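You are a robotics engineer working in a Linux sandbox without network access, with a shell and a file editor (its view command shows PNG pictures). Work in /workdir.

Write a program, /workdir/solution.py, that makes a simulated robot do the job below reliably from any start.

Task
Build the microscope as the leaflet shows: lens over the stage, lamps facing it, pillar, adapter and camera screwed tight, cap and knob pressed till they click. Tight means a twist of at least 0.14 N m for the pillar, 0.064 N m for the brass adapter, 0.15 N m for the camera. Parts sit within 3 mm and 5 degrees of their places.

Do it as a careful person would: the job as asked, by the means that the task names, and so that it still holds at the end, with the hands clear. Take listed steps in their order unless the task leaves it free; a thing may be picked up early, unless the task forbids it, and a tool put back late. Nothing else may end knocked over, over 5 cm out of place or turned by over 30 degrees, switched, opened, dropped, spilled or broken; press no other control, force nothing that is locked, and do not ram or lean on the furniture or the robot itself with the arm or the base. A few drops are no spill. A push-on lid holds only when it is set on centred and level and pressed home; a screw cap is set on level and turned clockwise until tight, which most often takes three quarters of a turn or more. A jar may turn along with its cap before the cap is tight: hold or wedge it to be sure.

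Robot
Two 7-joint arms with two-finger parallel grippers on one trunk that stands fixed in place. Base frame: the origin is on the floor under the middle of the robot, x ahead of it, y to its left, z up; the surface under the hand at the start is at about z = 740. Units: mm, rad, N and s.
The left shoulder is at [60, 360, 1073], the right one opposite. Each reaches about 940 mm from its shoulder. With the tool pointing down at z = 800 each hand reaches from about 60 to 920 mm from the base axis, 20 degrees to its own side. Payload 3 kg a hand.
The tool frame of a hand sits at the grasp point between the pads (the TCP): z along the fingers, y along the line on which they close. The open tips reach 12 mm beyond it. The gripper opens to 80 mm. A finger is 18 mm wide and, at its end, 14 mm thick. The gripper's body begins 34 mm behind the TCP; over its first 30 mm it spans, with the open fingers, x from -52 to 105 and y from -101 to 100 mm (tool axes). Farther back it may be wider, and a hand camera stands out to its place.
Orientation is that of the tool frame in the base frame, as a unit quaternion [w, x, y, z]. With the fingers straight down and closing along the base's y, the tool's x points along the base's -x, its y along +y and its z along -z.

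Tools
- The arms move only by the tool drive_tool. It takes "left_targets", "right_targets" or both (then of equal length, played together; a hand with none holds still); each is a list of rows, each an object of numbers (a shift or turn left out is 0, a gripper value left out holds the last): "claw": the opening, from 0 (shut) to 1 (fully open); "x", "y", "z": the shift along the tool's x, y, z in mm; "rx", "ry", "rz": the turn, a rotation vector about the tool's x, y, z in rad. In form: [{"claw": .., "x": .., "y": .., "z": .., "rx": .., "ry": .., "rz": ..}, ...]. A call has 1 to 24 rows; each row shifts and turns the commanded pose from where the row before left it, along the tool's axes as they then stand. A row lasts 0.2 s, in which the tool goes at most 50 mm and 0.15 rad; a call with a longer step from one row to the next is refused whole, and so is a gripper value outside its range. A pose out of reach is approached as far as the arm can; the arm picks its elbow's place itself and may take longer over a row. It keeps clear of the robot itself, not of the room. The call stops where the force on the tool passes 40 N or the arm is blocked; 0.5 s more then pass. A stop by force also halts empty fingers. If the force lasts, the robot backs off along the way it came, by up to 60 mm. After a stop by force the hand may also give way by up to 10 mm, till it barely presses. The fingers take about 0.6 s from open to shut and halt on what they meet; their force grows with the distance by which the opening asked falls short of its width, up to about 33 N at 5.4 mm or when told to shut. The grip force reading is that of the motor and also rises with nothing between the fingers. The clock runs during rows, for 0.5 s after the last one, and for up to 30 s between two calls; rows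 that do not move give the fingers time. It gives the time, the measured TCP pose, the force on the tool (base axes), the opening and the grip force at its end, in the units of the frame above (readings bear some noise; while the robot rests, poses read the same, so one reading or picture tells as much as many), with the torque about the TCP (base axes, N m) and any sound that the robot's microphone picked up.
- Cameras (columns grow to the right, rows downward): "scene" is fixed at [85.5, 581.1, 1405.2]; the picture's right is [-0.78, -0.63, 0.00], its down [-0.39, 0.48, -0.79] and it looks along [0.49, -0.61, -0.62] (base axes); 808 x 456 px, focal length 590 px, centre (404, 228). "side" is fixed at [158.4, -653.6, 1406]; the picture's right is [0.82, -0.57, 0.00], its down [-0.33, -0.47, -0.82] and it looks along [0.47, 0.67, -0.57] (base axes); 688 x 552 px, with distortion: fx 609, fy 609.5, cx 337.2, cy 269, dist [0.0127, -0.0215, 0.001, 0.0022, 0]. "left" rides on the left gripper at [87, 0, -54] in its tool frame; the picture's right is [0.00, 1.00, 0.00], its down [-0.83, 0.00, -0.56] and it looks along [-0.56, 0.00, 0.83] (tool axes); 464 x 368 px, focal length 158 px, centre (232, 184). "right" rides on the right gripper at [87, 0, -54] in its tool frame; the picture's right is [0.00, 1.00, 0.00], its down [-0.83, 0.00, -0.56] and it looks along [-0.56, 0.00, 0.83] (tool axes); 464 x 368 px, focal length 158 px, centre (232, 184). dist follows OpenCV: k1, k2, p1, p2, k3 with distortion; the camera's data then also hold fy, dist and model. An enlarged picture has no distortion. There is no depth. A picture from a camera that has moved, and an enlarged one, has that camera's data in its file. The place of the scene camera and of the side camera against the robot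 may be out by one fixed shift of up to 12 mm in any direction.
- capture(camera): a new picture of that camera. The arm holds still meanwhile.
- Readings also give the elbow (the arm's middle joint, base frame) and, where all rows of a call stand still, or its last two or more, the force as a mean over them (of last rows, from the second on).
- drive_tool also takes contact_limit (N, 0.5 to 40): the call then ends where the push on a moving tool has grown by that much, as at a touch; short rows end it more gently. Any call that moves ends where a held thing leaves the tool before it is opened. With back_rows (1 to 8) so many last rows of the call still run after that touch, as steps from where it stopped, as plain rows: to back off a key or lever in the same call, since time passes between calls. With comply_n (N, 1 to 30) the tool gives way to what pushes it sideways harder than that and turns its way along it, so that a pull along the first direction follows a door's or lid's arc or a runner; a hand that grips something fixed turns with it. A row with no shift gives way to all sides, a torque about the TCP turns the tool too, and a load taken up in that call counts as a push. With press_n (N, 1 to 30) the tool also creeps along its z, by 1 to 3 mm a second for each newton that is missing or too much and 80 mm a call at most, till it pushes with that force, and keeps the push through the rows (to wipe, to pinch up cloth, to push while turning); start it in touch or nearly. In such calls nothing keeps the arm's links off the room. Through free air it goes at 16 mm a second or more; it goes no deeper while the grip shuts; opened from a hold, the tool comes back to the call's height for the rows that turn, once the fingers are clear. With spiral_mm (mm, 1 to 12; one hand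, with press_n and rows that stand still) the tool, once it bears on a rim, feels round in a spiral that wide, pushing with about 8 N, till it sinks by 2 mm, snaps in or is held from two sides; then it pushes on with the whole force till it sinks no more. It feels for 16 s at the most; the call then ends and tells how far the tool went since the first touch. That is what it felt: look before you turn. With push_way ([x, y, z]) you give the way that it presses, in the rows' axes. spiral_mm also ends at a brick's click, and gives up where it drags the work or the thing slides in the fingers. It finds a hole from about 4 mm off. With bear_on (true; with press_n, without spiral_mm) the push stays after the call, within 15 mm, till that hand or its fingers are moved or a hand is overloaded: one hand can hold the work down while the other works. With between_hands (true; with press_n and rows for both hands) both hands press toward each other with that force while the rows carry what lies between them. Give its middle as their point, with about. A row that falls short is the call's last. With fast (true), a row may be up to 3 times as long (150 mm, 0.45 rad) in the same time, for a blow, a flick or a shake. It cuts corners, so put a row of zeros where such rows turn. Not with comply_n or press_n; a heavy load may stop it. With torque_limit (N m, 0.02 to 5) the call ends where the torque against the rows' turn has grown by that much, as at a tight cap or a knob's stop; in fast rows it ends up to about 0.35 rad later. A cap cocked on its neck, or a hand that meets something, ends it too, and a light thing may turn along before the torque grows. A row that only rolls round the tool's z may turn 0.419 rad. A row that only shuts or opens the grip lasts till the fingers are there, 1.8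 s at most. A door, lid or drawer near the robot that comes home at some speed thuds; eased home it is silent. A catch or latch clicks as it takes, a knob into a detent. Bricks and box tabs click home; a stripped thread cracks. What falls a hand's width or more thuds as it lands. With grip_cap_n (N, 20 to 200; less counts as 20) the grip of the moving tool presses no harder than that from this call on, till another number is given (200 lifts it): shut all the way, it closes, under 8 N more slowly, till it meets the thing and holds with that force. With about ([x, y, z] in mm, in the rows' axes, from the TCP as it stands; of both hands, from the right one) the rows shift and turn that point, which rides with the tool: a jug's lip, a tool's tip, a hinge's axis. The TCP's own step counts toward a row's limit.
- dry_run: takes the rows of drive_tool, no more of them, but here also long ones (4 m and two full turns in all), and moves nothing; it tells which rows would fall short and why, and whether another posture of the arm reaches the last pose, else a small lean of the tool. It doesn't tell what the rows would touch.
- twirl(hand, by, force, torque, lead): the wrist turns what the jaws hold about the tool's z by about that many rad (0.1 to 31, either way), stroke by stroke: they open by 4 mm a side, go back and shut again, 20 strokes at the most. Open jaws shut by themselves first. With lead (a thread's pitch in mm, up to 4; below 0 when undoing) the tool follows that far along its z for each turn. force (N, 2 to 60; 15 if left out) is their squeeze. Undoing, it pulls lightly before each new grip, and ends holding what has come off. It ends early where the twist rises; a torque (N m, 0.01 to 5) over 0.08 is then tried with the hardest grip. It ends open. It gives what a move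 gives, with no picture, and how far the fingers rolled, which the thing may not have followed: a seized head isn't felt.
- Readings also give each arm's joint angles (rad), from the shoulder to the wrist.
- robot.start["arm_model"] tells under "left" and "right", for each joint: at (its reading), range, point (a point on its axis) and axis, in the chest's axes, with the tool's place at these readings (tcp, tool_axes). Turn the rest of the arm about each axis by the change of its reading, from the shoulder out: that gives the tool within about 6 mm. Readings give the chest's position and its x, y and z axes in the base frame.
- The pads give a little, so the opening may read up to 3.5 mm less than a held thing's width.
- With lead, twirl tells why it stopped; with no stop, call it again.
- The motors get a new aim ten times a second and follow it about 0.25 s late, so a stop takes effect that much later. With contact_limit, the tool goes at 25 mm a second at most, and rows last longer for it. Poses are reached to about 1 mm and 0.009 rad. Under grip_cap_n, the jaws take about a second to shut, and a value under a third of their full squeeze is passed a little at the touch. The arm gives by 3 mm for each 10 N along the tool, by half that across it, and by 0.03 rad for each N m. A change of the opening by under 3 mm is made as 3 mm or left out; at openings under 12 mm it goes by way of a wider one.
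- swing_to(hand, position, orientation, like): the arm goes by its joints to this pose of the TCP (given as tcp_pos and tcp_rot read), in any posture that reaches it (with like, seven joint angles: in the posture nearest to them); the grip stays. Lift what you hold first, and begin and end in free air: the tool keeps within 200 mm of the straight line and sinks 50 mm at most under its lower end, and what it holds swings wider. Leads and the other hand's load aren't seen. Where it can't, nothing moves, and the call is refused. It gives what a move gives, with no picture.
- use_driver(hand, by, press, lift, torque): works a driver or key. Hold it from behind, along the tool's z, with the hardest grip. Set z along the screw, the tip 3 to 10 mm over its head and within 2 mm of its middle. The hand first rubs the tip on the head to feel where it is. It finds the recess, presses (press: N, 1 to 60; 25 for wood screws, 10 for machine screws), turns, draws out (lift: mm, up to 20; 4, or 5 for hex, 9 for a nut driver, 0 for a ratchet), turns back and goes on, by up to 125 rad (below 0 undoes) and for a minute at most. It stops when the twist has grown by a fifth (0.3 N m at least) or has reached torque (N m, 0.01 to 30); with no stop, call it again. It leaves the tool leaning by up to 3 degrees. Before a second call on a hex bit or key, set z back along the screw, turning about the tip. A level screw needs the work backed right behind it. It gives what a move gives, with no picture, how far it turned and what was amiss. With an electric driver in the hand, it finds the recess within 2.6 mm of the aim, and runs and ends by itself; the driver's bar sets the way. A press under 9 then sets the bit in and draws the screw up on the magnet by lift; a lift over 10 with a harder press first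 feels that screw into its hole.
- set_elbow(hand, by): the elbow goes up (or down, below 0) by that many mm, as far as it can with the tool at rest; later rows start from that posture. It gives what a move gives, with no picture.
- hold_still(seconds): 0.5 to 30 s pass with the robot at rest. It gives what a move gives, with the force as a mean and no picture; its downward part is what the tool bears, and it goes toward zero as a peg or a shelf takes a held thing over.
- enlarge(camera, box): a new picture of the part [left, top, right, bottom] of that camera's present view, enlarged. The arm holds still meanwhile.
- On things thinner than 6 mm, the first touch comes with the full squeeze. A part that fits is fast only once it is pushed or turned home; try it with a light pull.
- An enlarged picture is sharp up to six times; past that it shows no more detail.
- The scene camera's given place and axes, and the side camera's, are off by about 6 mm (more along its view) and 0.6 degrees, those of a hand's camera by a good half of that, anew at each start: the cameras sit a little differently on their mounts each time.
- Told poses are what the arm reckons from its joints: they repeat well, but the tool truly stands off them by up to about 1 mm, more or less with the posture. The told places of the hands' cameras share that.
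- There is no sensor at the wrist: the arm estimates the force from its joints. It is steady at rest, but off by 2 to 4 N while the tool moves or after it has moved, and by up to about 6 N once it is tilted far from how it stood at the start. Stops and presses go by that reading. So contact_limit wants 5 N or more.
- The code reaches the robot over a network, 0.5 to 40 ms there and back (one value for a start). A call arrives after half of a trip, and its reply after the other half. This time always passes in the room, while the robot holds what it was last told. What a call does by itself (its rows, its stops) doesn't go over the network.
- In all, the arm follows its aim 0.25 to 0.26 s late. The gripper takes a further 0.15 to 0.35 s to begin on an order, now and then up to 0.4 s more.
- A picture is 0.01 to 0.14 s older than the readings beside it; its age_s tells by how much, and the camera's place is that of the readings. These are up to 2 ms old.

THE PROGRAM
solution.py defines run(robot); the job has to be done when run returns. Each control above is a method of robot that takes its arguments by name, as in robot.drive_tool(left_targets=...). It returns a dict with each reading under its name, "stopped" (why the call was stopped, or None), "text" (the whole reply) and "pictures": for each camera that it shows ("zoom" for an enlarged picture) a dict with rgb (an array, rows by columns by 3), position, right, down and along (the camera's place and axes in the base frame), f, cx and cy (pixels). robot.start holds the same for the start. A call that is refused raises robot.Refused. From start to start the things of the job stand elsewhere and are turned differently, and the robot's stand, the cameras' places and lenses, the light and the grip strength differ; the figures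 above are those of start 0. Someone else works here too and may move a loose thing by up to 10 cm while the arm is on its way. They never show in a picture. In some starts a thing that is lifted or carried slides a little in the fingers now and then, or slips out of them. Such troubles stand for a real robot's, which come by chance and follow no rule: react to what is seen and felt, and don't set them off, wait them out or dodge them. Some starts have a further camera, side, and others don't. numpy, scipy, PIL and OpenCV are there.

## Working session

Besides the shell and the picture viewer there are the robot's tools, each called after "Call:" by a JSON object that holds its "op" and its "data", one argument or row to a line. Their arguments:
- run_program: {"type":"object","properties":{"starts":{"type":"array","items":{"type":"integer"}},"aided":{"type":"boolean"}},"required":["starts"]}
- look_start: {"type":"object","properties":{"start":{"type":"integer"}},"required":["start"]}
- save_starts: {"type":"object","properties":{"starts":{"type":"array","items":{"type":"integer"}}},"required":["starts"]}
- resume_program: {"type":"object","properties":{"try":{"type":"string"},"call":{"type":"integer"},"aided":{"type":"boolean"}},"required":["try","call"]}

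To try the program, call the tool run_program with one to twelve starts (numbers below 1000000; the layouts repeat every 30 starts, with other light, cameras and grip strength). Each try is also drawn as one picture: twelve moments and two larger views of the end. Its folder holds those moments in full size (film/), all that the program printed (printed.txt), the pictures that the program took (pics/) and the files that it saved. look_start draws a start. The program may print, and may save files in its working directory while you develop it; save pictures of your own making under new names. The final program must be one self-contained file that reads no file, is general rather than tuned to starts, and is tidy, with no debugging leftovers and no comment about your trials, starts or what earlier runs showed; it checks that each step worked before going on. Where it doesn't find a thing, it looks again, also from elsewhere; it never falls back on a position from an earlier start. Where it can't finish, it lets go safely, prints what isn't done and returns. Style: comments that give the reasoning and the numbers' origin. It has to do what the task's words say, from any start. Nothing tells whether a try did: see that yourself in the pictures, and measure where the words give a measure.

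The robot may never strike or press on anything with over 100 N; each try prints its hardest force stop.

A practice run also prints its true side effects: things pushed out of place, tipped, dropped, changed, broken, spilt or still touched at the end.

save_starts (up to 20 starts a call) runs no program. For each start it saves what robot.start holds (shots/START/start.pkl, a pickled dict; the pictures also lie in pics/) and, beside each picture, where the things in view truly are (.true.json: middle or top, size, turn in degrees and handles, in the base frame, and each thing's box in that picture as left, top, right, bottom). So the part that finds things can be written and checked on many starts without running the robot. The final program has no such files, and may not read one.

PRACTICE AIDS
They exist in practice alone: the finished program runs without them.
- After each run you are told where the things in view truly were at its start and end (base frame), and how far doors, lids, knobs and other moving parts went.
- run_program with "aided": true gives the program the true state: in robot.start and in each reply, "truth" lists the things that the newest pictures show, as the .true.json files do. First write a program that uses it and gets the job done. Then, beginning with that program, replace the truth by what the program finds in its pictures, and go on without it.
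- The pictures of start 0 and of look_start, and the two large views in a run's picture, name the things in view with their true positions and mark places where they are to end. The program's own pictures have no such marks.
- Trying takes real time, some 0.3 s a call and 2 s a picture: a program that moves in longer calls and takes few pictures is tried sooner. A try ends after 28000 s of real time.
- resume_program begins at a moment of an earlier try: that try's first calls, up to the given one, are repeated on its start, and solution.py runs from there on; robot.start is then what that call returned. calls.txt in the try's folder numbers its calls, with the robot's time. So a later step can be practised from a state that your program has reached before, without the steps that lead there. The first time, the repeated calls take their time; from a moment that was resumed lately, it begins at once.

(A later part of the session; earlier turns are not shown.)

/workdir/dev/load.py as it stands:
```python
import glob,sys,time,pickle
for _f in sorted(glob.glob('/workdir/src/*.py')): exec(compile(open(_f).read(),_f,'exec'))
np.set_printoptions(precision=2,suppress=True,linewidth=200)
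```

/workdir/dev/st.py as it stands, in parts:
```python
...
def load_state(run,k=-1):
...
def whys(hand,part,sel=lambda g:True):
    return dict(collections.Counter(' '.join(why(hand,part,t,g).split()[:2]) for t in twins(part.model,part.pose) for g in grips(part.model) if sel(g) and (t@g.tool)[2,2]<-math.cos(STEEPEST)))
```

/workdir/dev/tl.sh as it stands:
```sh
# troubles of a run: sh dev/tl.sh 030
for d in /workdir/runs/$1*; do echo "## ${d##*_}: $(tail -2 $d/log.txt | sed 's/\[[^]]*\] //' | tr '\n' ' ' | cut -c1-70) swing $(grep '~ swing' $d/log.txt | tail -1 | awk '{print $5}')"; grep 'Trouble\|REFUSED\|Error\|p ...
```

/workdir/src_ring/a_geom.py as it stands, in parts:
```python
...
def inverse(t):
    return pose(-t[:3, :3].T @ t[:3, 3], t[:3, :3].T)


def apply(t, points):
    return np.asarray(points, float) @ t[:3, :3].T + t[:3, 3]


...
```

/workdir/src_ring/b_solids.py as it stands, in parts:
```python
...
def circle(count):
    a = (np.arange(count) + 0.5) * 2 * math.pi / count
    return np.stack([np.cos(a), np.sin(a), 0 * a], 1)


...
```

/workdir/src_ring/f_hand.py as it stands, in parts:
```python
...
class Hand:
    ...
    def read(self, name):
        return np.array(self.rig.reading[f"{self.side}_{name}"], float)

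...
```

```bash
cd /workdir; sh dev/tl.sh 046 110 9; for s in 241 242 243 245 246 249 250 252; do echo "== $s"; awk '/===== focus arm/{f=1} /===== cap/{f=0} f' runs/046_start$s/log.txt | grep -v '~' | cut -c1-130 | head -14; done
```

```text
## start241: The microscope is built. end cpu157  swing -0.7
[655] the lens is not over the stage.
[1401] the lens is not over the stage.
## start242: The microscope is built. end cpu123  swing -0.0
[1250] the lens is not over the stage.
## start243: The microscope is built. end cpu219  swing 0.6
[923] ! r [680.7 137.4 889.9] F [-1. -1. 0.] w33.2 LIMIT
[1079] the right hand fell 20 mm short of its aim.
[1401] the right hand fell 20 mm short of its aim.
[1474] the lens is not over the stage.
[1529] the lens is not over the stage.
[1605] the lens is not over the stage.
[1644] the lens is not over the stage.
## start245: The microscope is built. end cpu151  swing -0.8
[1224] ! r [477.8 86.4 931.6] F [ 0. -2. 0.] w44.0 LIMIT
## start246: The microscope is built. end cpu140  swing -1.2
[1029] the camera is not where it was.
[1338] the lens is not over the stage.
## start249: The microscope is built. end cpu130  swing -0.8
[980] the lens is not over the stage.
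[1252] ! r [581.3 -13.8 930. ] F [2. 0. 2.] w43.7 LIMIT
[1313] the lens is not over the stage.
## start250: The microscope is built. end cpu122  swing -0.2
[1292] the lens is not over the stage.
## start252: The microscope is built. end cpu127  swing -1.3
[1254] ! r [630. -11.3 932.6] F [ 0. -0. 3.] w43.8 LIMIT
[1301] the lens is not over the stage.
== 241
[603 t859] ===== focus arm cpu77
[609 t867] locate focus arm [529.5 299.5 764.7] t0 -> 
[609 t867] take focus arm [529.5 299.5 764.7] t0 l tilt0 z25 lean0 yaw0 o14 c0.0
[621 t881] insert l focus arm [529.4 297.9 795.6] t1
[633 t904] lower l focus arm [572.5  82.9 910.5] t0 55.00 -> 1.00
[633 t904] centre_lens l
[655 t928] The focus arm is 0.3 mm aside, 0.8 mm above and 1.5 degrees off its seat.
[655 t928] Trouble: the lens is not over the stage.
[655 t928] ===== focus arm cpu94
[655 t928] survey l
[667 t947] locate focus arm [573.3  90.9 854. ] t2 -> 
[667 t947] regrip focus arm [573.3  90.9 854. ] t2
[667 t947] take focus arm [573.3  90.9 854. ] t2 l tilt30 z25 lean32 yaw-9 o14 c1.2
[677 t967] lower l focus arm [573.7  90.9 854.3] t2 0.00 -> 1.00
== 242
[558 t791] ===== focus arm cpu67
[564 t798] locate focus arm [503.6 311.2 766.4] t0 -> 
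[564 t798] take focus arm [503.6 311.2 766.4] t0 l tilt0 z25 lean0 yaw-78 o14 c0.0
[576 t812] insert l focus arm [503.1 310.9 797.3] t1
[587 t828] lower l focus arm [520.7  85.2 911.5] t0 55.00 -> 1.00
[587 t828] centre_lens l
[609 t854] The focus arm is 0.4 mm aside, 0.9 mm above and 1.8 degrees off its seat.
== 243
[606 t855] ===== focus arm cpu80
[612 t864] locate focus arm [759.3 444.9 765.6] t0 -> 
[612 t864] take focus arm [759.3 444.9 765.6] t0 l tilt0 z25 lean0 yaw-11 o14 c0.0
[624 t878] insert l focus arm [760.2 445.1 796.4] t1
[636 t899] lower l focus arm [723.5 135.1 910.7] t0 55.00 -> 1.00
[636 t899] centre_lens l
[657 t922] The focus arm is 0.3 mm aside, 0.7 mm above and 1.4 degrees off its seat.
== 245
[604 t893] ===== focus arm cpu107
[610 t900] locate focus arm [478.8 299.5 765.1] t0 -> 
[610 t900] take focus arm [478.8 299.5 765.1] t0 l tilt0 z25 lean0 yaw-0 o14 c0.0
[621 t917] insert l focus arm [478.5 300.1 796. ] t1
[631 t928] lower l focus arm [520.4  85.4 909.9] t0 55.00 -> 1.00
[631 t928] centre_lens l
[655 t955] The focus arm is 0.2 mm aside, 0.6 mm above and 1.7 degrees off its seat.
== 246
[552 t765] ===== focus arm cpu76
[558 t774] locate focus arm [579.4 149.9 764.9] t0 -> 
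[558 t774] take focus arm [579.4 149.9 764.9] t0 l tilt0 z25 lean0 yaw0 o14 c0.0
[569 t788] insert l focus arm [579.9 149.6 797. ] t1
[579 t800] lower l focus arm [622.4 -65.6 909.9] t0 55.00 -> 1.00
[579 t800] centre_lens l
[601 t823] The focus arm is 0.1 mm aside, 0.7 mm above and 1.9 degrees off its seat.
== 249
[532 t762] ===== focus arm cpu63
[540 t771] locate focus arm [579.3 200.  766.1] t1 -> 
[540 t771] take focus arm [579.3 200.  766.1] t1 l tilt0 z25 lean1 yaw-0 o14 c0.0
[551 t787] insert l focus arm [579.9 199.1 797.1] t1
[562 t801] lower l focus arm [622.1 -16.2 912.4] t0 55.00 -> 1.00
[562 t801] centre_lens l
[585 t827] The focus arm is 0.3 mm aside, 1.0 mm above and 1.6 degrees off its seat.
== 250
[610 t865] ===== focus arm cpu70
[617 t874] locate focus arm [464.2 185.1 765.3] t0 -> 
[617 t874] take focus arm [464.2 185.1 765.3] t0 l tilt0 z25 lean0 yaw-37 o14 c0.4
[628 t889] insert l focus arm [463.2 183.9 809.3] t0
[639 t903] lower l focus arm [623.5 -64.5 910.4] t0 55.00 -> 1.00
[639 t903] centre_lens l
[662 t928] The focus arm is 0.3 mm aside, 1.0 mm above and 2.0 degrees off its seat.
== 252
[558 t776] ===== focus arm cpu65
[564 t784] locate focus arm [625.9 289.  765.8] t0 -> 
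[564 t784] take focus arm [625.9 289.  765.8] t0 l tilt0 z25 lean0 yaw-86 o14 c0.0
[575 t799] insert l focus arm [625.7 288.3 797.1] t1
[587 t815] lower l focus arm [671.7 -14.  911.6] t0 55.00 -> 1.00
[587 t815] centre_lens l
[610 t842] The focus arm is 0.5 mm aside, 1.1 mm above and 1.2 degrees off its seat.
```

```bash
cd /workdir; cp -r src src_046; cat dev/st.py; ls runs/045_start208/*.pkl; grep -v '~' runs/045_start208/log.txt | cut -c1-140 | head -70
```

```text
"""offline: rebuild a bench from a saved state.  rig,B,steps=load_state('030_start32',k)"""
import sys; sys.path.insert(0,'/workdir/dev'); exec(open('/workdir/dev/load.py').read())
from rec import *
from mont import mont
import collections
def desc(k): t=k.at@k.grip.tool; return '%s tilt%d z%.0f lean%.0f yaw%.0f o%.0f c%.1f'%(k.hand.side[0],k.grip.tilt,k.grip.tool[2,3],np.degrees(angle_between(t[:3,2],-Z)),np.degrees(heading(t[:3,1]))-90,k.opening-k.grip.width,k.cost)
def load_state(run,k=-1):
    d=glob.glob('/workdir/runs/'+run)[0]; fs=sorted(glob.glob(d+'/state_*.pkl')); f=fs[k] if abs(k)<50 else [x for x in fs if int(x[-8:-4])<=k][-1]; st=pickle.load(open(f,'rb'))
    with open(d+'/calls.pkl','rb') as h: rig=Rig(Fake(pickle.load(h)[2]))
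    B=Bench(rig)
    for t,(n,p,m,a,fx) in zip(B.fixed[:4]+B.parts,st['things']):
        t.pose,t.margin,t.astray=p,m,a
        if fx and t not in B.fixed: B.fixed.append(t)
    for h,(m,c,l,w) in zip(rig.hands,st['hands']): h.mount,h.cast=m,c
    steps=leaflet_steps(B)
    for s,i in zip(steps,st['order']): s.part=B.parts[i]
    return rig,B,steps
def views(run,rig,lo,hi):
    C=[c for c in calls(glob.glob('/workdir/runs/'+run)[0])[1:] if 'refused' not in c[2]]; out=[]
    for n,(name,a,r) in enumerate(C[:hi],1):
        rig.reading.update(r)
        if n>=lo and name in('enlarge','capture'):
            v=View(list(pics(r)['pictures'].values())[0],rig.hands[a['camera']=='right']); v.n=n; out.append(v)
    return out
def overlay(v,things,scenery=(),gamma=0.7,col=(255,0,255),im=None):
    if im is None: im=np.ascontiguousarray((255*(v.rgb/255.)**gamma).astype('u1'))
    for t in things:
        for q in v.project(v.edges_near(t,list(scenery),1)[0])[0]: cv2.circle(im,(int(q[0]*16),int(q[1]*16)),12,col,-1,cv2.LINE_AA,4)
    return im
def why(hand,part,at,grip,lift=True):
    tool=at@grip.tool; things=hand.rig.known(but=[part]); o=min(80,grip.width+8)
    for tag,w in(('room',o),('shut',grip.width)):
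        r={t.name:hand.room([tool],[t],w)[0] for t in things}; n=min(r,key=r.get)
        if r[n]<LEAST_ROOM: return '%s %s %.1f'%(tag,n.replace(' ','_'),r[n])
    qs=hand.arm.solve([tool])[0]
    if not qs: return 'ik'
    r={t.name:hand.arm_room(qs[:1],[t])[0] for t in things}; n=min(r,key=r.get)
    if r[n]<0: return 'arm %s %.0f'%(n,r[n])
    wp=things+[Thing('',part.model,at)]
    if not(hand.way_out(tool,qs[0],-tool[:3,2],wp,o) or hand.way_out(tool,qs[0],Z,wp,o)): return 'empty'
    if not hand.way_out(tool,qs[0],Z,things,grip.width,(part.model,inverse(grip.tool))): return 'loaded'
    return 'ok'
def whys(hand,part,sel=lambda g:True):
    return dict(collections.Counter(' '.join(why(hand,part,t,g).split()[:2]) for t in twins(part.model,part.pose) for g in grips(part.model) if sel(g) and (t@g.tool)[2,2]<-math.cos(STEEPEST)))
runs/045_start208/calls.pkl
runs/045_start208/state_0095.pkl
runs/045_start208/state_0135.pkl
runs/045_start208/state_0365.pkl
runs/045_start208/state_0407.pkl
runs/045_start208/state_0426.pkl
runs/045_start208/state_0445.pkl
runs/045_start208/state_0464.pkl
runs/045_start208/state_0483.pkl
runs/045_start208/state_0502.pkl
runs/045_start208/state_0521.pkl
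runs/045_start208/state_0540.pkl
[95 t107] ===== disc cpu40
[101 t144] locate disc [443.2 224.7 761.8] t1 -> 
[101 t144] take disc [443.2 224.7 761.8] t1 l tilt0 z18 lean1 yaw-4 o14 c0.2
[112 t160] insert l disc [443.8 225.3 793.8] t1
[122 t169]    ! l [530.1  84.1 778.7] F [-1.  1. -0.] w56.6 stopped in row 6 (left hand): the force on the tool changed by as much 
[122 t169] lower l disc [529.8  85.2 765.8] t0 0.00 -> 1.00
[135 t183] The disc is 0.4 mm aside, 1.1 mm above and 0.3 degrees off its seat.
[135 t183] ===== lamp cpu46
[135 t183] search_bench
[192 t264] locate lamp [714.8 -24.  748.8] t90 -> 
[192 t264] make_room lamp [714.8 -24.  748.8] t90
[198 t276] locate lens [688.7 -85.  784. ] t0 -> 
[198 t276] take lens [688.7 -85.  784. ] t0 r tilt0 z68 lean0 yaw-0 o14 c0.0
[209 t290] lay_aside r
[209 t290] put_down r
[212 t296]    ! r [ 554.6 -117.   816.1] F [-1.  0.  1.] w49.1 stopped in row 7 (right hand): the force on the tool changed by as muc 
[224 t311] locate lamp [715.  -24.  748.2] t89 -> 
[224 t311] make_room lamp [715.  -24.  748.2] t89
[224 t311] drag lamp [715.  -24.  748.2] t89 r tilt0 z31 lean0 yaw0 o14 c0.0
[232 t332]    ! r [714.8 -23.8 770. ] F [ 0. -0.  1.] w0.0 stopped in row 5 (right hand): the force on the tool changed by as muc 
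[234 t336]    ! r [714.9 -65.7 770.1] F [-0. -2.  1.] w0.0 stopped in row 16 (right hand): the force on the tool changed by as mu 
[242 t345] search_around lamp [ 715.1 -229.   748.4] t89
[251 t357] search_bench
[310 t443] locate lamp [ 395.8 -171.9  756.6] t90 -> 
[310 t443] take lamp [ 395.8 -171.9  756.6] t90 r tilt105 z21 lean15 yaw44 o14 c0.2
[322 t459] hand_over r tilt105 z21 lean43 yaw-265 o14 c0.2 l tilt0 z55 lean74 yaw-230 o14 c0.1
[326 t464] take lamp [459.3 -14.8 894.5] t73 l tilt0 z55 lean74 yaw-230 o14 c0.1
[341 t488] insert l lamp [459.3 -16.  895.1] t73
[351 t500] lower l lamp [530.3 136.3 796.6] t0 0.00 -> 1.00
[365 t514] The lamp is 0.7 mm aside, 0.6 mm above and 1.2 degrees off its seat.
[365 t514] ===== lamp cpu115
[375 t529] locate lamp [716.8 -50.2 748.6] t89 -> 
[375 t529] make_room lamp [716.8 -50.2 748.6] t89
[381 t546] locate adapter [ 646.7 -161.7  765.5] t0 -> 
[381 t546] take adapter [ 646.7 -161.7  765.5] t0 r tilt0 z24 lean0 yaw-3 o14 c0.0
[392 t562] lay_aside r
[392 t562] put_down r
[395 t567]    ! r [ 590.7 -189.5  771. ] F [-2. -0.  0.] w32.9 stopped in row 6 (right hand): the force on the tool changed by as muc 
[407 t583] locate lamp [716.8 -50.2 748.6] t90 -> 
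[407 t583] make_room lamp [716.8 -50.2 748.6] t90
[407 t583] Trouble: there is no way to take the lamp.
[407 t583] ===== lamp cpu136
[407 t583] survey l
[426 t622] locate lamp [717.  -50.2 748.3] t90 -> 
[426 t622] make_room lamp [717.  -50.2 748.3] t90
[426 t622] Trouble: there is no way to take the lamp.
[426 t622] ===== lamp cpu149
[426 t622] survey l
[445 t666] locate lamp [716.8 -50.2 748.4] t89 -> 
[445 t666] make_room lamp [716.8 -50.2 748.4] t89
[445 t666] Trouble: there is no way to take the lamp.
[445 t666] ===== lamp cpu162
[445 t666] survey l
[464 t708] locate lamp [716.8 -50.1 748.4] t89 -> 
[464 t708] make_room lamp [716.8 -50.1 748.4] t89
[464 t708] Trouble: there is no way to take the lamp.
[464 t708] ===== lamp cpu173
[464 t708] survey l
[483 t748] locate lamp [716.8 -50.1 748.6] t89 -> 
[483 t748] make_room lamp [716.8 -50.1 748.6] t89
[483 t748] Trouble: there is no way to take the lamp.
[483 t748] ===== lamp cpu184
[483 t748] survey l
[502 t789] locate lamp [716.9 -50.  748.3] t89 -> 
[502 t789] make_room lamp [716.9 -50.  748.3] t89
[502 t789] Trouble: there is no way to take the lamp.
[502 t789] ===== lamp cpu196
[502 t789] survey l
[521 t831] locate lamp [717.  -50.  748.3] t89 -> 
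[521 t831] make_room lamp [717.  -50.  748.3] t89
```

```bash
cd /workdir; cat src/c_parts.py src/h_bench.py
```

```text
# ----------------------------------------------------------------------------
# The kit, the bench and the hand. Sizes were measured in enlarged pictures from
# the hand cameras. A part's origin is the middle of its underside, z its axis
# as it is built in. The foot's origin is the middle of the stage on its top
# face, with x toward the pillar.
# ----------------------------------------------------------------------------

# LIGHT is white, grey and bare metal alike; MIXED is print and clutter of any colour.
BLACK, LIGHT, RED, GOLD, BLUE, BOARD, MAT, MIXED = range(8)

BOARD_TOP, TABLE_TOP = -16.0, -24.0  # in the foot's frame
PILLAR_X, SOCKET_Y, SHAFT = 90.0, 60.0, (-48.5, 54.0)
PILLAR_PEG = (113.0, 130.0, BOARD_TOP)  # where the board has a peg to stand the pillar on
RING_TOP = 15.5  # of the focus arm's big ring, on which the lens hangs by its collar
ACROSS = turn(X * 90 * DEG)

FOOT = Model(
    [Box((-67, 123), (-75, 75), (-16, 0), LIGHT, fillet=1.0, corner=10),
     Cylinder(37.7, 0, 4, BLACK, fillet=0.5, frame=pose((PILLAR_X, 0, 0))),
     Cylinder(10, 3, 15.6, LIGHT, fillet=0.8, frame=pose((PILLAR_X, 0, 0))),
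     Cylinder(5.9, 0, 11, LIGHT, fillet=1.0, frame=pose((*SHAFT, 0)))]
    + [Box((-11, 11), (y - 11, y + 11), (0, 15), BLACK, fillet=0.4, hole=10.8) for y in (SOCKET_Y, -SOCKET_Y)],
    marks=[((0, 0, 0.01), 59)])
# The work board with the disc's pedestal, its lettering, the sleeve's peg, the knob's pin and two lamp holders.
WORK_BOARD = Model(
    [Box((-137, 163), (-310, 310), (TABLE_TOP, BOARD_TOP), BOARD),
     Cylinder(40, BOARD_TOP, BOARD_TOP + 8, BOARD, frame=pose((-87, 140, 0))),
     Box((-129, -110), (-88, 88), (TABLE_TOP, BOARD_TOP + 0.05), MIXED),
     Cylinder(25, BOARD_TOP, BOARD_TOP + 11, BOARD, frame=pose((113, 215, 0))),
     Cylinder(7, BOARD_TOP, BOARD_TOP + 10, BOARD, frame=pose((-100, 240, 0)))]
    + [Box((-98, -76), (y - 11, y + 11), (BOARD_TOP, BOARD_TOP + 15), BOARD) for y in (-135, -215)])
# The table with the grey underlay and, to the right, the leads, plugs and phones that have nothing to do with the job.
TABLE = Model(
    [Box((-180, 480), (-1100, 428), (-60, TABLE_TOP), MAT),
     Box((-152, 226), (-230, 168), (-60, TABLE_TOP + 0.05), MIXED),
     Box((68, 262), (-1100, -352), (-60, TABLE_TOP + 4), MIXED),
     Box((222, 262), (-1100, -361), (-60, TABLE_TOP + 8), MIXED),
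     Box((305, 480), (-1100, -345), (-60, TABLE_TOP + 70), MIXED)])
# An A3 sheet that leans back; its origin is the middle of its lower edge.
LEAN = pose((0, 0, 4), turn(Y * 29 * DEG))
LEAFLET = Model([Box((0, 1.5), (-210, 210), (0, 297), MIXED, frame=LEAN)])
# What the searches for the foot and the leaflet match: each with the ground around it.
FOOT_ON_BOARD = Model(FOOT.solids + WORK_BOARD.solids[:1])
LEAFLET_ON_MAT = Model([Box((0, 1), (-210, 210), (0, 45), LIGHT, frame=LEAN), Box((-22, 0), (-210, 210), (-1, 0), MAT),
                        Box((-22, 20), (-250, -215), (-1, 0), MAT), Box((-22, 20), (215, 250), (-1, 0), MAT)])

DISC = Model([Cylinder(58, 0, 11, BLACK, fillet=0.8)], [((0, 0, 11), 50), ((0, 0, 11), 28)], round_=True)
KNOB = Model([Cylinder(21.7, 0, 16.8, BLACK, fillet=0.8), Cylinder(16, 16.6, 17, LIGHT)], [((0, 0, 0), 6.5)], round_=True)
PILLAR = Model([Cylinder(25, 0, 170, LIGHT, fillet=1.0), Cylinder(16, 169, 178, LIGHT, fillet=1.0)], round_=True)
SLEEVE = Model([Cylinder(36, 0, 70, BLACK, bore=25.9, fillet=0.5)], round_=True, alike=[turn(X * math.pi)])
CAP = Model([Cylinder(30, 0, 14, RED, fillet=1.6)], [((0, 0, 0), 16.4)], round_=True)
LENS = Model([Cylinder(39.8, 0, 55, BLACK, fillet=0.8), Cylinder(50, 55, 67, LIGHT, fillet=0.6),
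              Cylinder(25, 67, 73, LIGHT), Cylinder(20, 72.7, 73.1, BLACK)], round_=True)
ADAPTER = Model([Cylinder(34, 0, 30, GOLD, fillet=0.8), Cylinder(25, 30, 36, GOLD)],
                [((0, 0, 36), 18), ((0, 0, 0), 25.5)], round_=True)
CAMERA = Model([Box((-22, 22), (-22, 22), (10, 46), BLUE, fillet=2.5), Cylinder(34, 0, 10, BLACK, fillet=0.5)],
               alike=[turn(Z * k * 90 * DEG) for k in (1, 2, 3)])
# The lamp's head looks along its x and down.
LAMP = Model([Box((-8.75, 8.75), (-8.75, 8.75), (13.5, 61), BLACK, fillet=1.5),
              Box((-4.9, 4.9), (-4.9, 4.9), (0, 13.5), LIGHT),
              Cylinder(17, -19, 0, LIGHT, fillet=0.3, frame=pose((19.6, 0, 42.3), turn(Y * 124.6 * DEG)))])
# The focus arm's origin is under its collar; the big ring lies toward -x.
FOCUS_ARM = Model([Cylinder(42, 0, 33.5, LIGHT, bore=26, fillet=0.6),
                   Cylinder(56, 0, RING_TOP, LIGHT, bore=41, fillet=0.6, frame=pose((-PILLAR_X, 0, 0))),
                   Box((-47.5, -15), (-13, 13), (0, 30), LIGHT, fillet=1.5),
                   Box((-67, -40), (-13, 13), (0, 14), LIGHT, fillet=0.5),
                   Cylinder(21.5, -26, 26, BLACK, fillet=0.6, frame=pose((-36, 0, 16), ACROSS))])

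OPTICS = (LENS, ADAPTER, CAMERA)  # screwed together, these stand loose in the focus arm's ring

FULL_OPENING = 80.0
TIP = 12.0  # how far the fingers reach beyond the TCP
EYE = np.array([87.0, 0.0, -54.0])  # the hand camera in the tool frame


@functools.lru_cache(maxsize=None)
def hand_shape(opening):
    """The hand in the tool frame: its model, and points on it, each with the room that it wants around it.

    The pads are known exactly and have to go close to things; the farther back a piece, the rougher its shape.
    """
    def fingers(xs, inner, outer, zs):
        return [Box(xs, sorted((side * (opening / 2 + inner), side * (opening / 2 + outer))), zs, LIGHT)
                for side in (1, -1)]

    stalk = pose((30, 0, -95), turn(Y * 65 * DEG))
    pieces = [(fingers((-9, 9), 0, 14, (-7, TIP)), 4.5, 0.0),
              (fingers((-10, 10), 1, 18, (-22, -7)) + fingers((-10.5, 10.5), 3, 21, (-34, -22)), 8, 0.5),
              ([Box((-18, 18), (-102, 102), (-112, -34), LIGHT), Box((-52, -18), (-16, 16), (-82, -45), LIGHT),
                Box((75, 112), (-12, 12), (-83, -50), BLACK), Cylinder(18, 0, 56, BLACK, frame=stalk)], 13, 3.0),
              ([Cylinder(62, -112, -92, LIGHT), Cylinder(90, -295, -107, LIGHT),
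                Box((-35, 35), (-92, 0), (-158, -112), LIGHT), Box((-12, 12), (0, 105), (-127, -112), LIGHT)], 20, 6.0)]
    shells = [(apply(s.frame, s.shell(step)), room) for solids, step, room in pieces for s in solids]
    return (Model([s for solids, _, _ in pieces for s in solids]), np.vstack([p for p, _ in shells]),
            np.concatenate([np.full(len(p), room) for p, room in shells]))


def tool_axes(yaw, tilt=0.0):
    """Fingers down. At yaw 0 they close along y with the camera on the robot's side; tilt lowers the camera."""
    return turn(Z * yaw) @ np.diag([-1.0, 1.0, -1.0]) @ turn(-Y * tilt)
# ----------------------------------------------------------------------------
# Finding things on the bench
# ----------------------------------------------------------------------------

TABLE_HEIGHT = 740.0  # roughly, from the task; the foot's measured pose takes over once it is found
PART_AREA = ((-185, -390), (285, 400))  # where parts can lie, in the foot's frame
LEAFLET_AREA = ((180, -170), (360, 170))
SURE = 0.5  # share of its edges that a thing meets when it is truly there: right fits meet 0.6 to 1, wrong places 0.3
FAINT = 0.2  # merit under which a part counts as not seen
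KIT = [("camera", CAMERA), ("cap", CAP), ("adapter", ADAPTER), ("focus arm", FOCUS_ARM), ("pillar", PILLAR),
       ("disc", DISC), ("lens", LENS), ("sleeve", SLEEVE), ("lamp", LAMP), ("lamp", LAMP), ("knob", KNOB)]


@functools.lru_cache(maxsize=None)
def resting_attitudes(model):
    """On each of its six sides or leaning, as over the board's edge; every 20 degrees."""
    found, leaning = [], [X - 2 * Z, 2 * X - Z] if model.round or len(model.alike) > 1 else []
    for down, yaw in itertools.product([-Z, Z, X, -X, Y, -Y] + leaning, range(0, 360, 20)):
        attitude = turn(Z * yaw * DEG) @ shortest_turn(down, -Z)
        if all(model.twist(attitude, other) > 0.15 for other in found):
            found.append(attitude)
    return found


def square(middle, reach):
    return middle[:2] + reach * np.array([[-1, -1], [1, 1]])


class Bench:
    """The foot with all that is fixed around it, the leaflet, and the parts."""

    def __init__(self, rig):
        self.rig = rig
        self.foot, self.board, self.table = Thing("foot", FOOT), Thing("board", WORK_BOARD), Thing("table", TABLE)
        self.leaflet = Thing("leaflet", LEAFLET, margin=2.0)
        self.parts = [Thing(name, model) for name, model in KIT]
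        self.focus_arm = next(part for part in self.parts if part.model is FOCUS_ARM)
        self.fixed = [self.foot, self.board, self.table, self.leaflet]  # and the parts, once they are built in
        self.unseen = Thing("unseen room", None)
        rig.things += self.fixed + self.parts + [self.unseen]

    def scenery(self, but=()):
        return [thing for thing in self.rig.known(but) if thing in self.fixed + self.parts]

    def loose(self, but=()):
        return self.scenery(but=[*self.fixed, *but])

    def refit(self, thing, views, shoves=(7, 15)):
        """Measure a thing that is in place anew, as each posture sees it a little off. Only the foot can have been
        shoved, by about those distances, and it takes along all that is built on it."""
        before = thing.pose
        spread = {FOOT: (2, 2, 0.6, 5e-4, 5e-4, 0.007), PILLAR: (1, 1, 0.6, 0.002, 0.002, 1e-4)}.get(
            thing.model, (2, 2, 0.8, 0.002, 0.002, 0.03))
        share, _ = fit_edges(thing, views, self.scenery(), spread, (3, 2, *FINE))
        if thing is not self.foot:
            if share < 0.8 * SURE or not thing.model.alike_poses(thing.pose, before, 4):
                thing.pose = before
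            return
        if share < SURE + 0.1:
            guesses = [thing.pose] + [before @ pose(way * reach, turn(Z * yaw * (0.05 + reach / 250)))
                                      for reach in shoves for way in circle(max(8, reach // 2)) for yaw in (0, -1, 1)]
            if self.best_fit(thing, guesses, views, (*spread[:5], 0.03)) < SURE:
                thing.pose = before
        for part in self.built():
            part.pose = thing.pose @ inverse(before) @ part.pose

    def built(self):
        return [part for part in self.parts if part in self.fixed]

    def behind_foot(self, point):
        """Whether a point lies between the pillar's place and the leaflet, where the hand won't fit later."""
        x, y, _ = apply(inverse(self.board.pose), point)
        return x > PILLAR_X + 10 and abs(y) < 140

    def area(self, box):
        """A box in the board's frame as one in the base frame."""
        corners = apply(self.board.pose, [(x, y, 0) for x, _ in box for _, y in box])
        return np.array([corners.min(0), corners.max(0)])[:, :2]

    def floor(self, points):
        """The height of the table, the board, the pedestal or the foot under each point. Nothing rests on the
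        leaflet, whose pictures of the parts would be taken for them, so there the floor is far down."""
        points = points[..., :2] @ np.eye(2, 3) + self.board.pose[2, 3] * Z
        local = apply(inverse(self.board.pose), points)
        height = np.full(local.shape[:-1], TABLE_TOP)
        for solid, top in zip(WORK_BOARD.solids[:2] + FOOT.solids[:1], (BOARD_TOP, BOARD_TOP + 8, 0)):
            local[..., 2] = top - 1
            height[solid.distance(apply(solid.back, local)) < 0] = top
        local = apply(inverse(self.leaflet.pose), points)
        height[(local[..., 0] > -3) & (np.abs(local[..., 1]) < LEAFLET.high[1] + 10)] = -TABLE_HEIGHT
        return height + self.board.pose[2, 3]

    def find_level(self, model, views, box, height, yaws, step):
        """Where a large thing may stand level at a known height, the best pose first."""
        evidence = Evidence(views, [])
        guesses = sweep(evidence, model, [turn(Z * yaw) for yaw in yaws], box,
                        lambda points: np.full(points.shape[:-1], height), step, 6)
        found = [climb(evidence.judge(model, guess), guess, model.middle, (step, step, 0, 0, 0, 0.05), self.rig.random)
                 for guess in guesses]
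        return [at for _, at in sorted(found, key=lambda entry: -entry[0])]

    def find_leaflet(self, views):
        """The leaflet only matters as an obstacle."""
        height = self.board.pose[2, 3] + TABLE_TOP - 1
        guesses = self.find_level(LEAFLET_ON_MAT, views, self.area(LEAFLET_AREA), height, np.arange(-24, 25, 3) * DEG, 8)
        if self.best_fit(self.leaflet, guesses, views, (10, 10, 0.3, 0.0005, 0.0005, 0.04), scale=2.2) < SURE:
            raise Trouble("the leaflet was not found")

    def best_fit(self, thing, guesses, views, spread, scale=1.0, merit=lambda at: 0.0):
        """Fit the thing by its edges from each guess and keep the best; gives the share of its edges that met.
        As edges hold on to whatever lies nearest, the best fits are shaken and fitted again."""
        model, others = thing.model, self.scenery(but=[thing])
        for reaches, keep, shakes in (((5, 3, 1.8), 5, 3), ((4, 2.5, 1.5), 2, 5), ((4, 2.5, 1.5), 3, 0), (FINE, 1, 0)):
            fits = []
            for thing.pose in guesses:
                fits.append((*fit_edges(thing, views, others, spread, scale * np.array(reaches)), thing.pose))
            usual = np.median([count for _, count, _ in fits]) + 1
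            # An edge that is met speaks for a pose as much as one that is missed speaks against it.
            fits.sort(key=lambda fit: (0.5 - fit[0]) * fit[1] / usual - merit(fit[2]))
            best = []
            for _, _, at in fits:
                if len(best) < keep and not any(model.alike_poses(at, other) for other in best):
                    best.append(at)
            guesses = best + [model.changed(at, 0.8 * likely_changes(spread) @ self.rig.random.normal(size=6))
                              for at in best * shakes]
        thing.pose = guesses[0]
        return fits[0][0]

    def candidates(self, part, views, box, count):
        """Where the part may lie within a box, by its colours: (merit, pose), the best first."""
        model, evidence, found = part.model, Evidence(views, self.scenery(but=[part])), []

        def merit(poses):
            points = model.samples[0][::2] @ poses[:, :3, :3].transpose(0, 2, 1) + poses[:, None, :3, 3]
            gap = (points[..., 2] - self.floor(points)).min(1)
            return judge(poses) - 0.015 * np.maximum(gap - 2, 0) - 0.03 * np.maximum(-gap - 1, 0)

        step, swivel = float(np.clip(model.radius / 7, 4, 8)), min(0.25, 9 / model.radius)
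        for guess in sweep(evidence, model, resting_attitudes(model), box, self.floor, step, count):
            judge = evidence.judge(model, guess)
            found.append(climb(merit, guess, model.middle, [4] * 3 + [swivel] * 3, self.rig.random))
        return sorted(found, key=lambda entry: -entry[0])

    def assign(self, parts, views, box):
        """Find the parts in views from afar. A small part's shape fits into a larger one's outline, so whichever
        explains the most goes first, and those that wanted the same place look again."""
        def best(part):
            others, fits = self.scenery(but=[part]), []
            evidence, guesses = Evidence(views, others), [at for _, at in self.candidates(part, views, box, 8)]
            if part.model is PILLAR:  # standing, it mirrors the board and has no colour to be found by
                guesses.append(self.board.pose @ pose(PILLAR_PEG))
            for part.pose in guesses + part.likely:
                showing = [view for view in views if view.inside(view.project(part.middle)[0])] or views[:1]
                share, _ = fit_edges(part, showing, others, (4, 4, 3, 0.15, 0.15, 0.15), (5, 3, 2, 1.5))
                clash = any(overlap(part, other) > 5 for other in [self.leaflet] + self.loose(but=[part]))
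                fits.append((evidence.merit(part.model, part.pose) + share - 0.5 - clash, part.pose))
            part.pose = None
            return max(fits, key=lambda fit: fit[0])

        for part in parts:
            part.pose = None
        waiting = {part: best(part) for part in parts}
        while waiting:
            part = max(waiting, key=lambda p: waiting[p][0] * p.model.radius)
            merit, at = waiting.pop(part)
            if merit > FAINT:
                part.pose, part.margin, part.astray = at, 3.0, False
                for other, (_, wanted) in waiting.items():
                    if part.distance(apply(wanted, other.model.shell), 5).min() < 2:
                        waiting[other] = best(other)

    def pinpoint(self, part, views):
        """Find the part within 25 mm of where it is believed to be. Gives the share of its edges that met.

        Colours hardly tell which way up a stubby part is, so every attitude that they allow is tried."""
        model, evidence = part.model, Evidence(views, self.scenery(but=[part]))
        found = self.candidates(part, views, square(part.middle, 25), 6)
        guesses = [model.changed(at, np.r_[0, 0, 0, flip * at[:3, 0]])
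                   for at in [part.pose] + [at for _, at in found[:3]] for flip in (0, math.pi)]
        top, middle = found[0][0], apply(found[0][1], model.middle)
        tumbled = [pose(middle - a @ model.middle, a) for a in resting_attitudes(model)]
        guesses += [at for at in part.likely if pose_gap(at, part.pose)[0] < 60]
        guesses += [at for at in tumbled if evidence.merit(model, at) > top - (0.5 if at[2, 2] > 0.99 else 0.3)]
        return self.best_fit(part, guesses, views, np.repeat([4, min(0.25, 7 / model.radius)], 3),
                             merit=lambda at: 0.5 * evidence.merit(model, at) + 0.04 * at[2, 2])
```

```bash
cd /workdir; cat > dev/t28.py <<'E'
exec(open('/workdir/dev/st.py').read())
import time
rig,B,steps=load_state('045_start208',426)
bi=inverse(B.board.pose)
for t in B.parts+[B.leaflet]:
    if t.pose is not None: print(t.name,apply(bi,t.middle).round(), (bi@t.pose)[:3,2].round(2),(bi@t.pose)[:3,0].round(2), t in B.fixed)
print((bi@B.leaflet.pose).round(2))
lamp=steps[2].part
print(apply(bi@lamp.pose,lamp.model.shell).min(0),apply(bi@lamp.pose,lamp.model.shell).max(0))
for h in rig.hands: print(whys(h,lamp))
# top view
im=np.full((900,700,3),255,'u1')
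def px(p): return np.c_[350-(p[:,1]+100)*1.2, 650-p[:,0]*1.6].astype(int)
for t,c in [(B.board,(200,170,120)),(B.foot,(150,150,150)),(B.leaflet,(0,150,0))]+[(p,(255,0,0) if p is lamp else (0,0,255)) for p in B.parts if p.pose is not None]:
    P=apply(bi@t.pose,t.model.shell)
    if t is B.leaflet: P=P[P[:,2]<0]
    for q in np.c_[350-(P[:,1]+100)*1.1, 500-P[:,0]*1.1].astype(int): cv2.circle(im,tuple(map(int,q)),1,c,-1)
Image.fromarray(im[150:700]).save('/workdir/pics/t28.png')
E
sed -i 's/^import time/import time; from PIL import Image/' dev/t28.py; OMP_NUM_THREADS=1 python3 dev/t28.py
```

```text
camera [-134.  -74.    7.] [0.01 0.01 1.  ] [-0.62  0.78 -0.  ] False
cap [ 125. -313.  -10.] [-0.   -0.5   0.87] [ 0.54 -0.73 -0.42] False
adapter [  61. -274.    1.] [ 0.01 -0.    1.  ] [ 0.87 -0.5  -0.01] False
focus arm [-15. 311.   1.] [-0.  0.  1.] [ 0.6 -0.8  0. ] False
pillar [113. 130.  73.] [0. 0. 1.] [ 1.   -0.01 -0.  ] False
disc [ 0. -1.  2.] [0. 0. 1.] [ 1.  0. -0.] True
lens [  25. -201.   20.] [-0.01 -0.    1.  ] [1.   0.09 0.01] False
sleeve [213. 288.  -7.] [ 1.    0.09 -0.  ] [-0.03  0.27 -0.96] False
lamp [ 1. 52. 33.] [-0.01 -0.01  1.  ] [ 0.01 -1.   -0.01] True
lamp [ 187. -135.  -16.] [0.74 0.67 0.01] [-0.67  0.74 -0.  ] False
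knob [-106.  260.   -8.] [ 0.29 -0.45  0.84] [-0.6  -0.78 -0.2 ] False
leaflet [294.   0. 110.] [0. 0. 1.] [ 1.  0. -0.] True
[[  1.    -0.     0.   221.4 ]
 [  0.     1.     0.     0.07]
 [ -0.    -0.     1.   -23.34]
 [  0.     0.     0.     1.  ]]
[ 166.56 -164.76  -25.33] [ 221.03 -109.92   -7.5 ]
{'room lens': 7, 'room table': 79, 'room board': 10, 'room leaflet': 79, 'room foot': 5}
{'room lens': 7, 'room table': 79, 'room board': 10, 'room leaflet': 79, 'room foot': 5}
```

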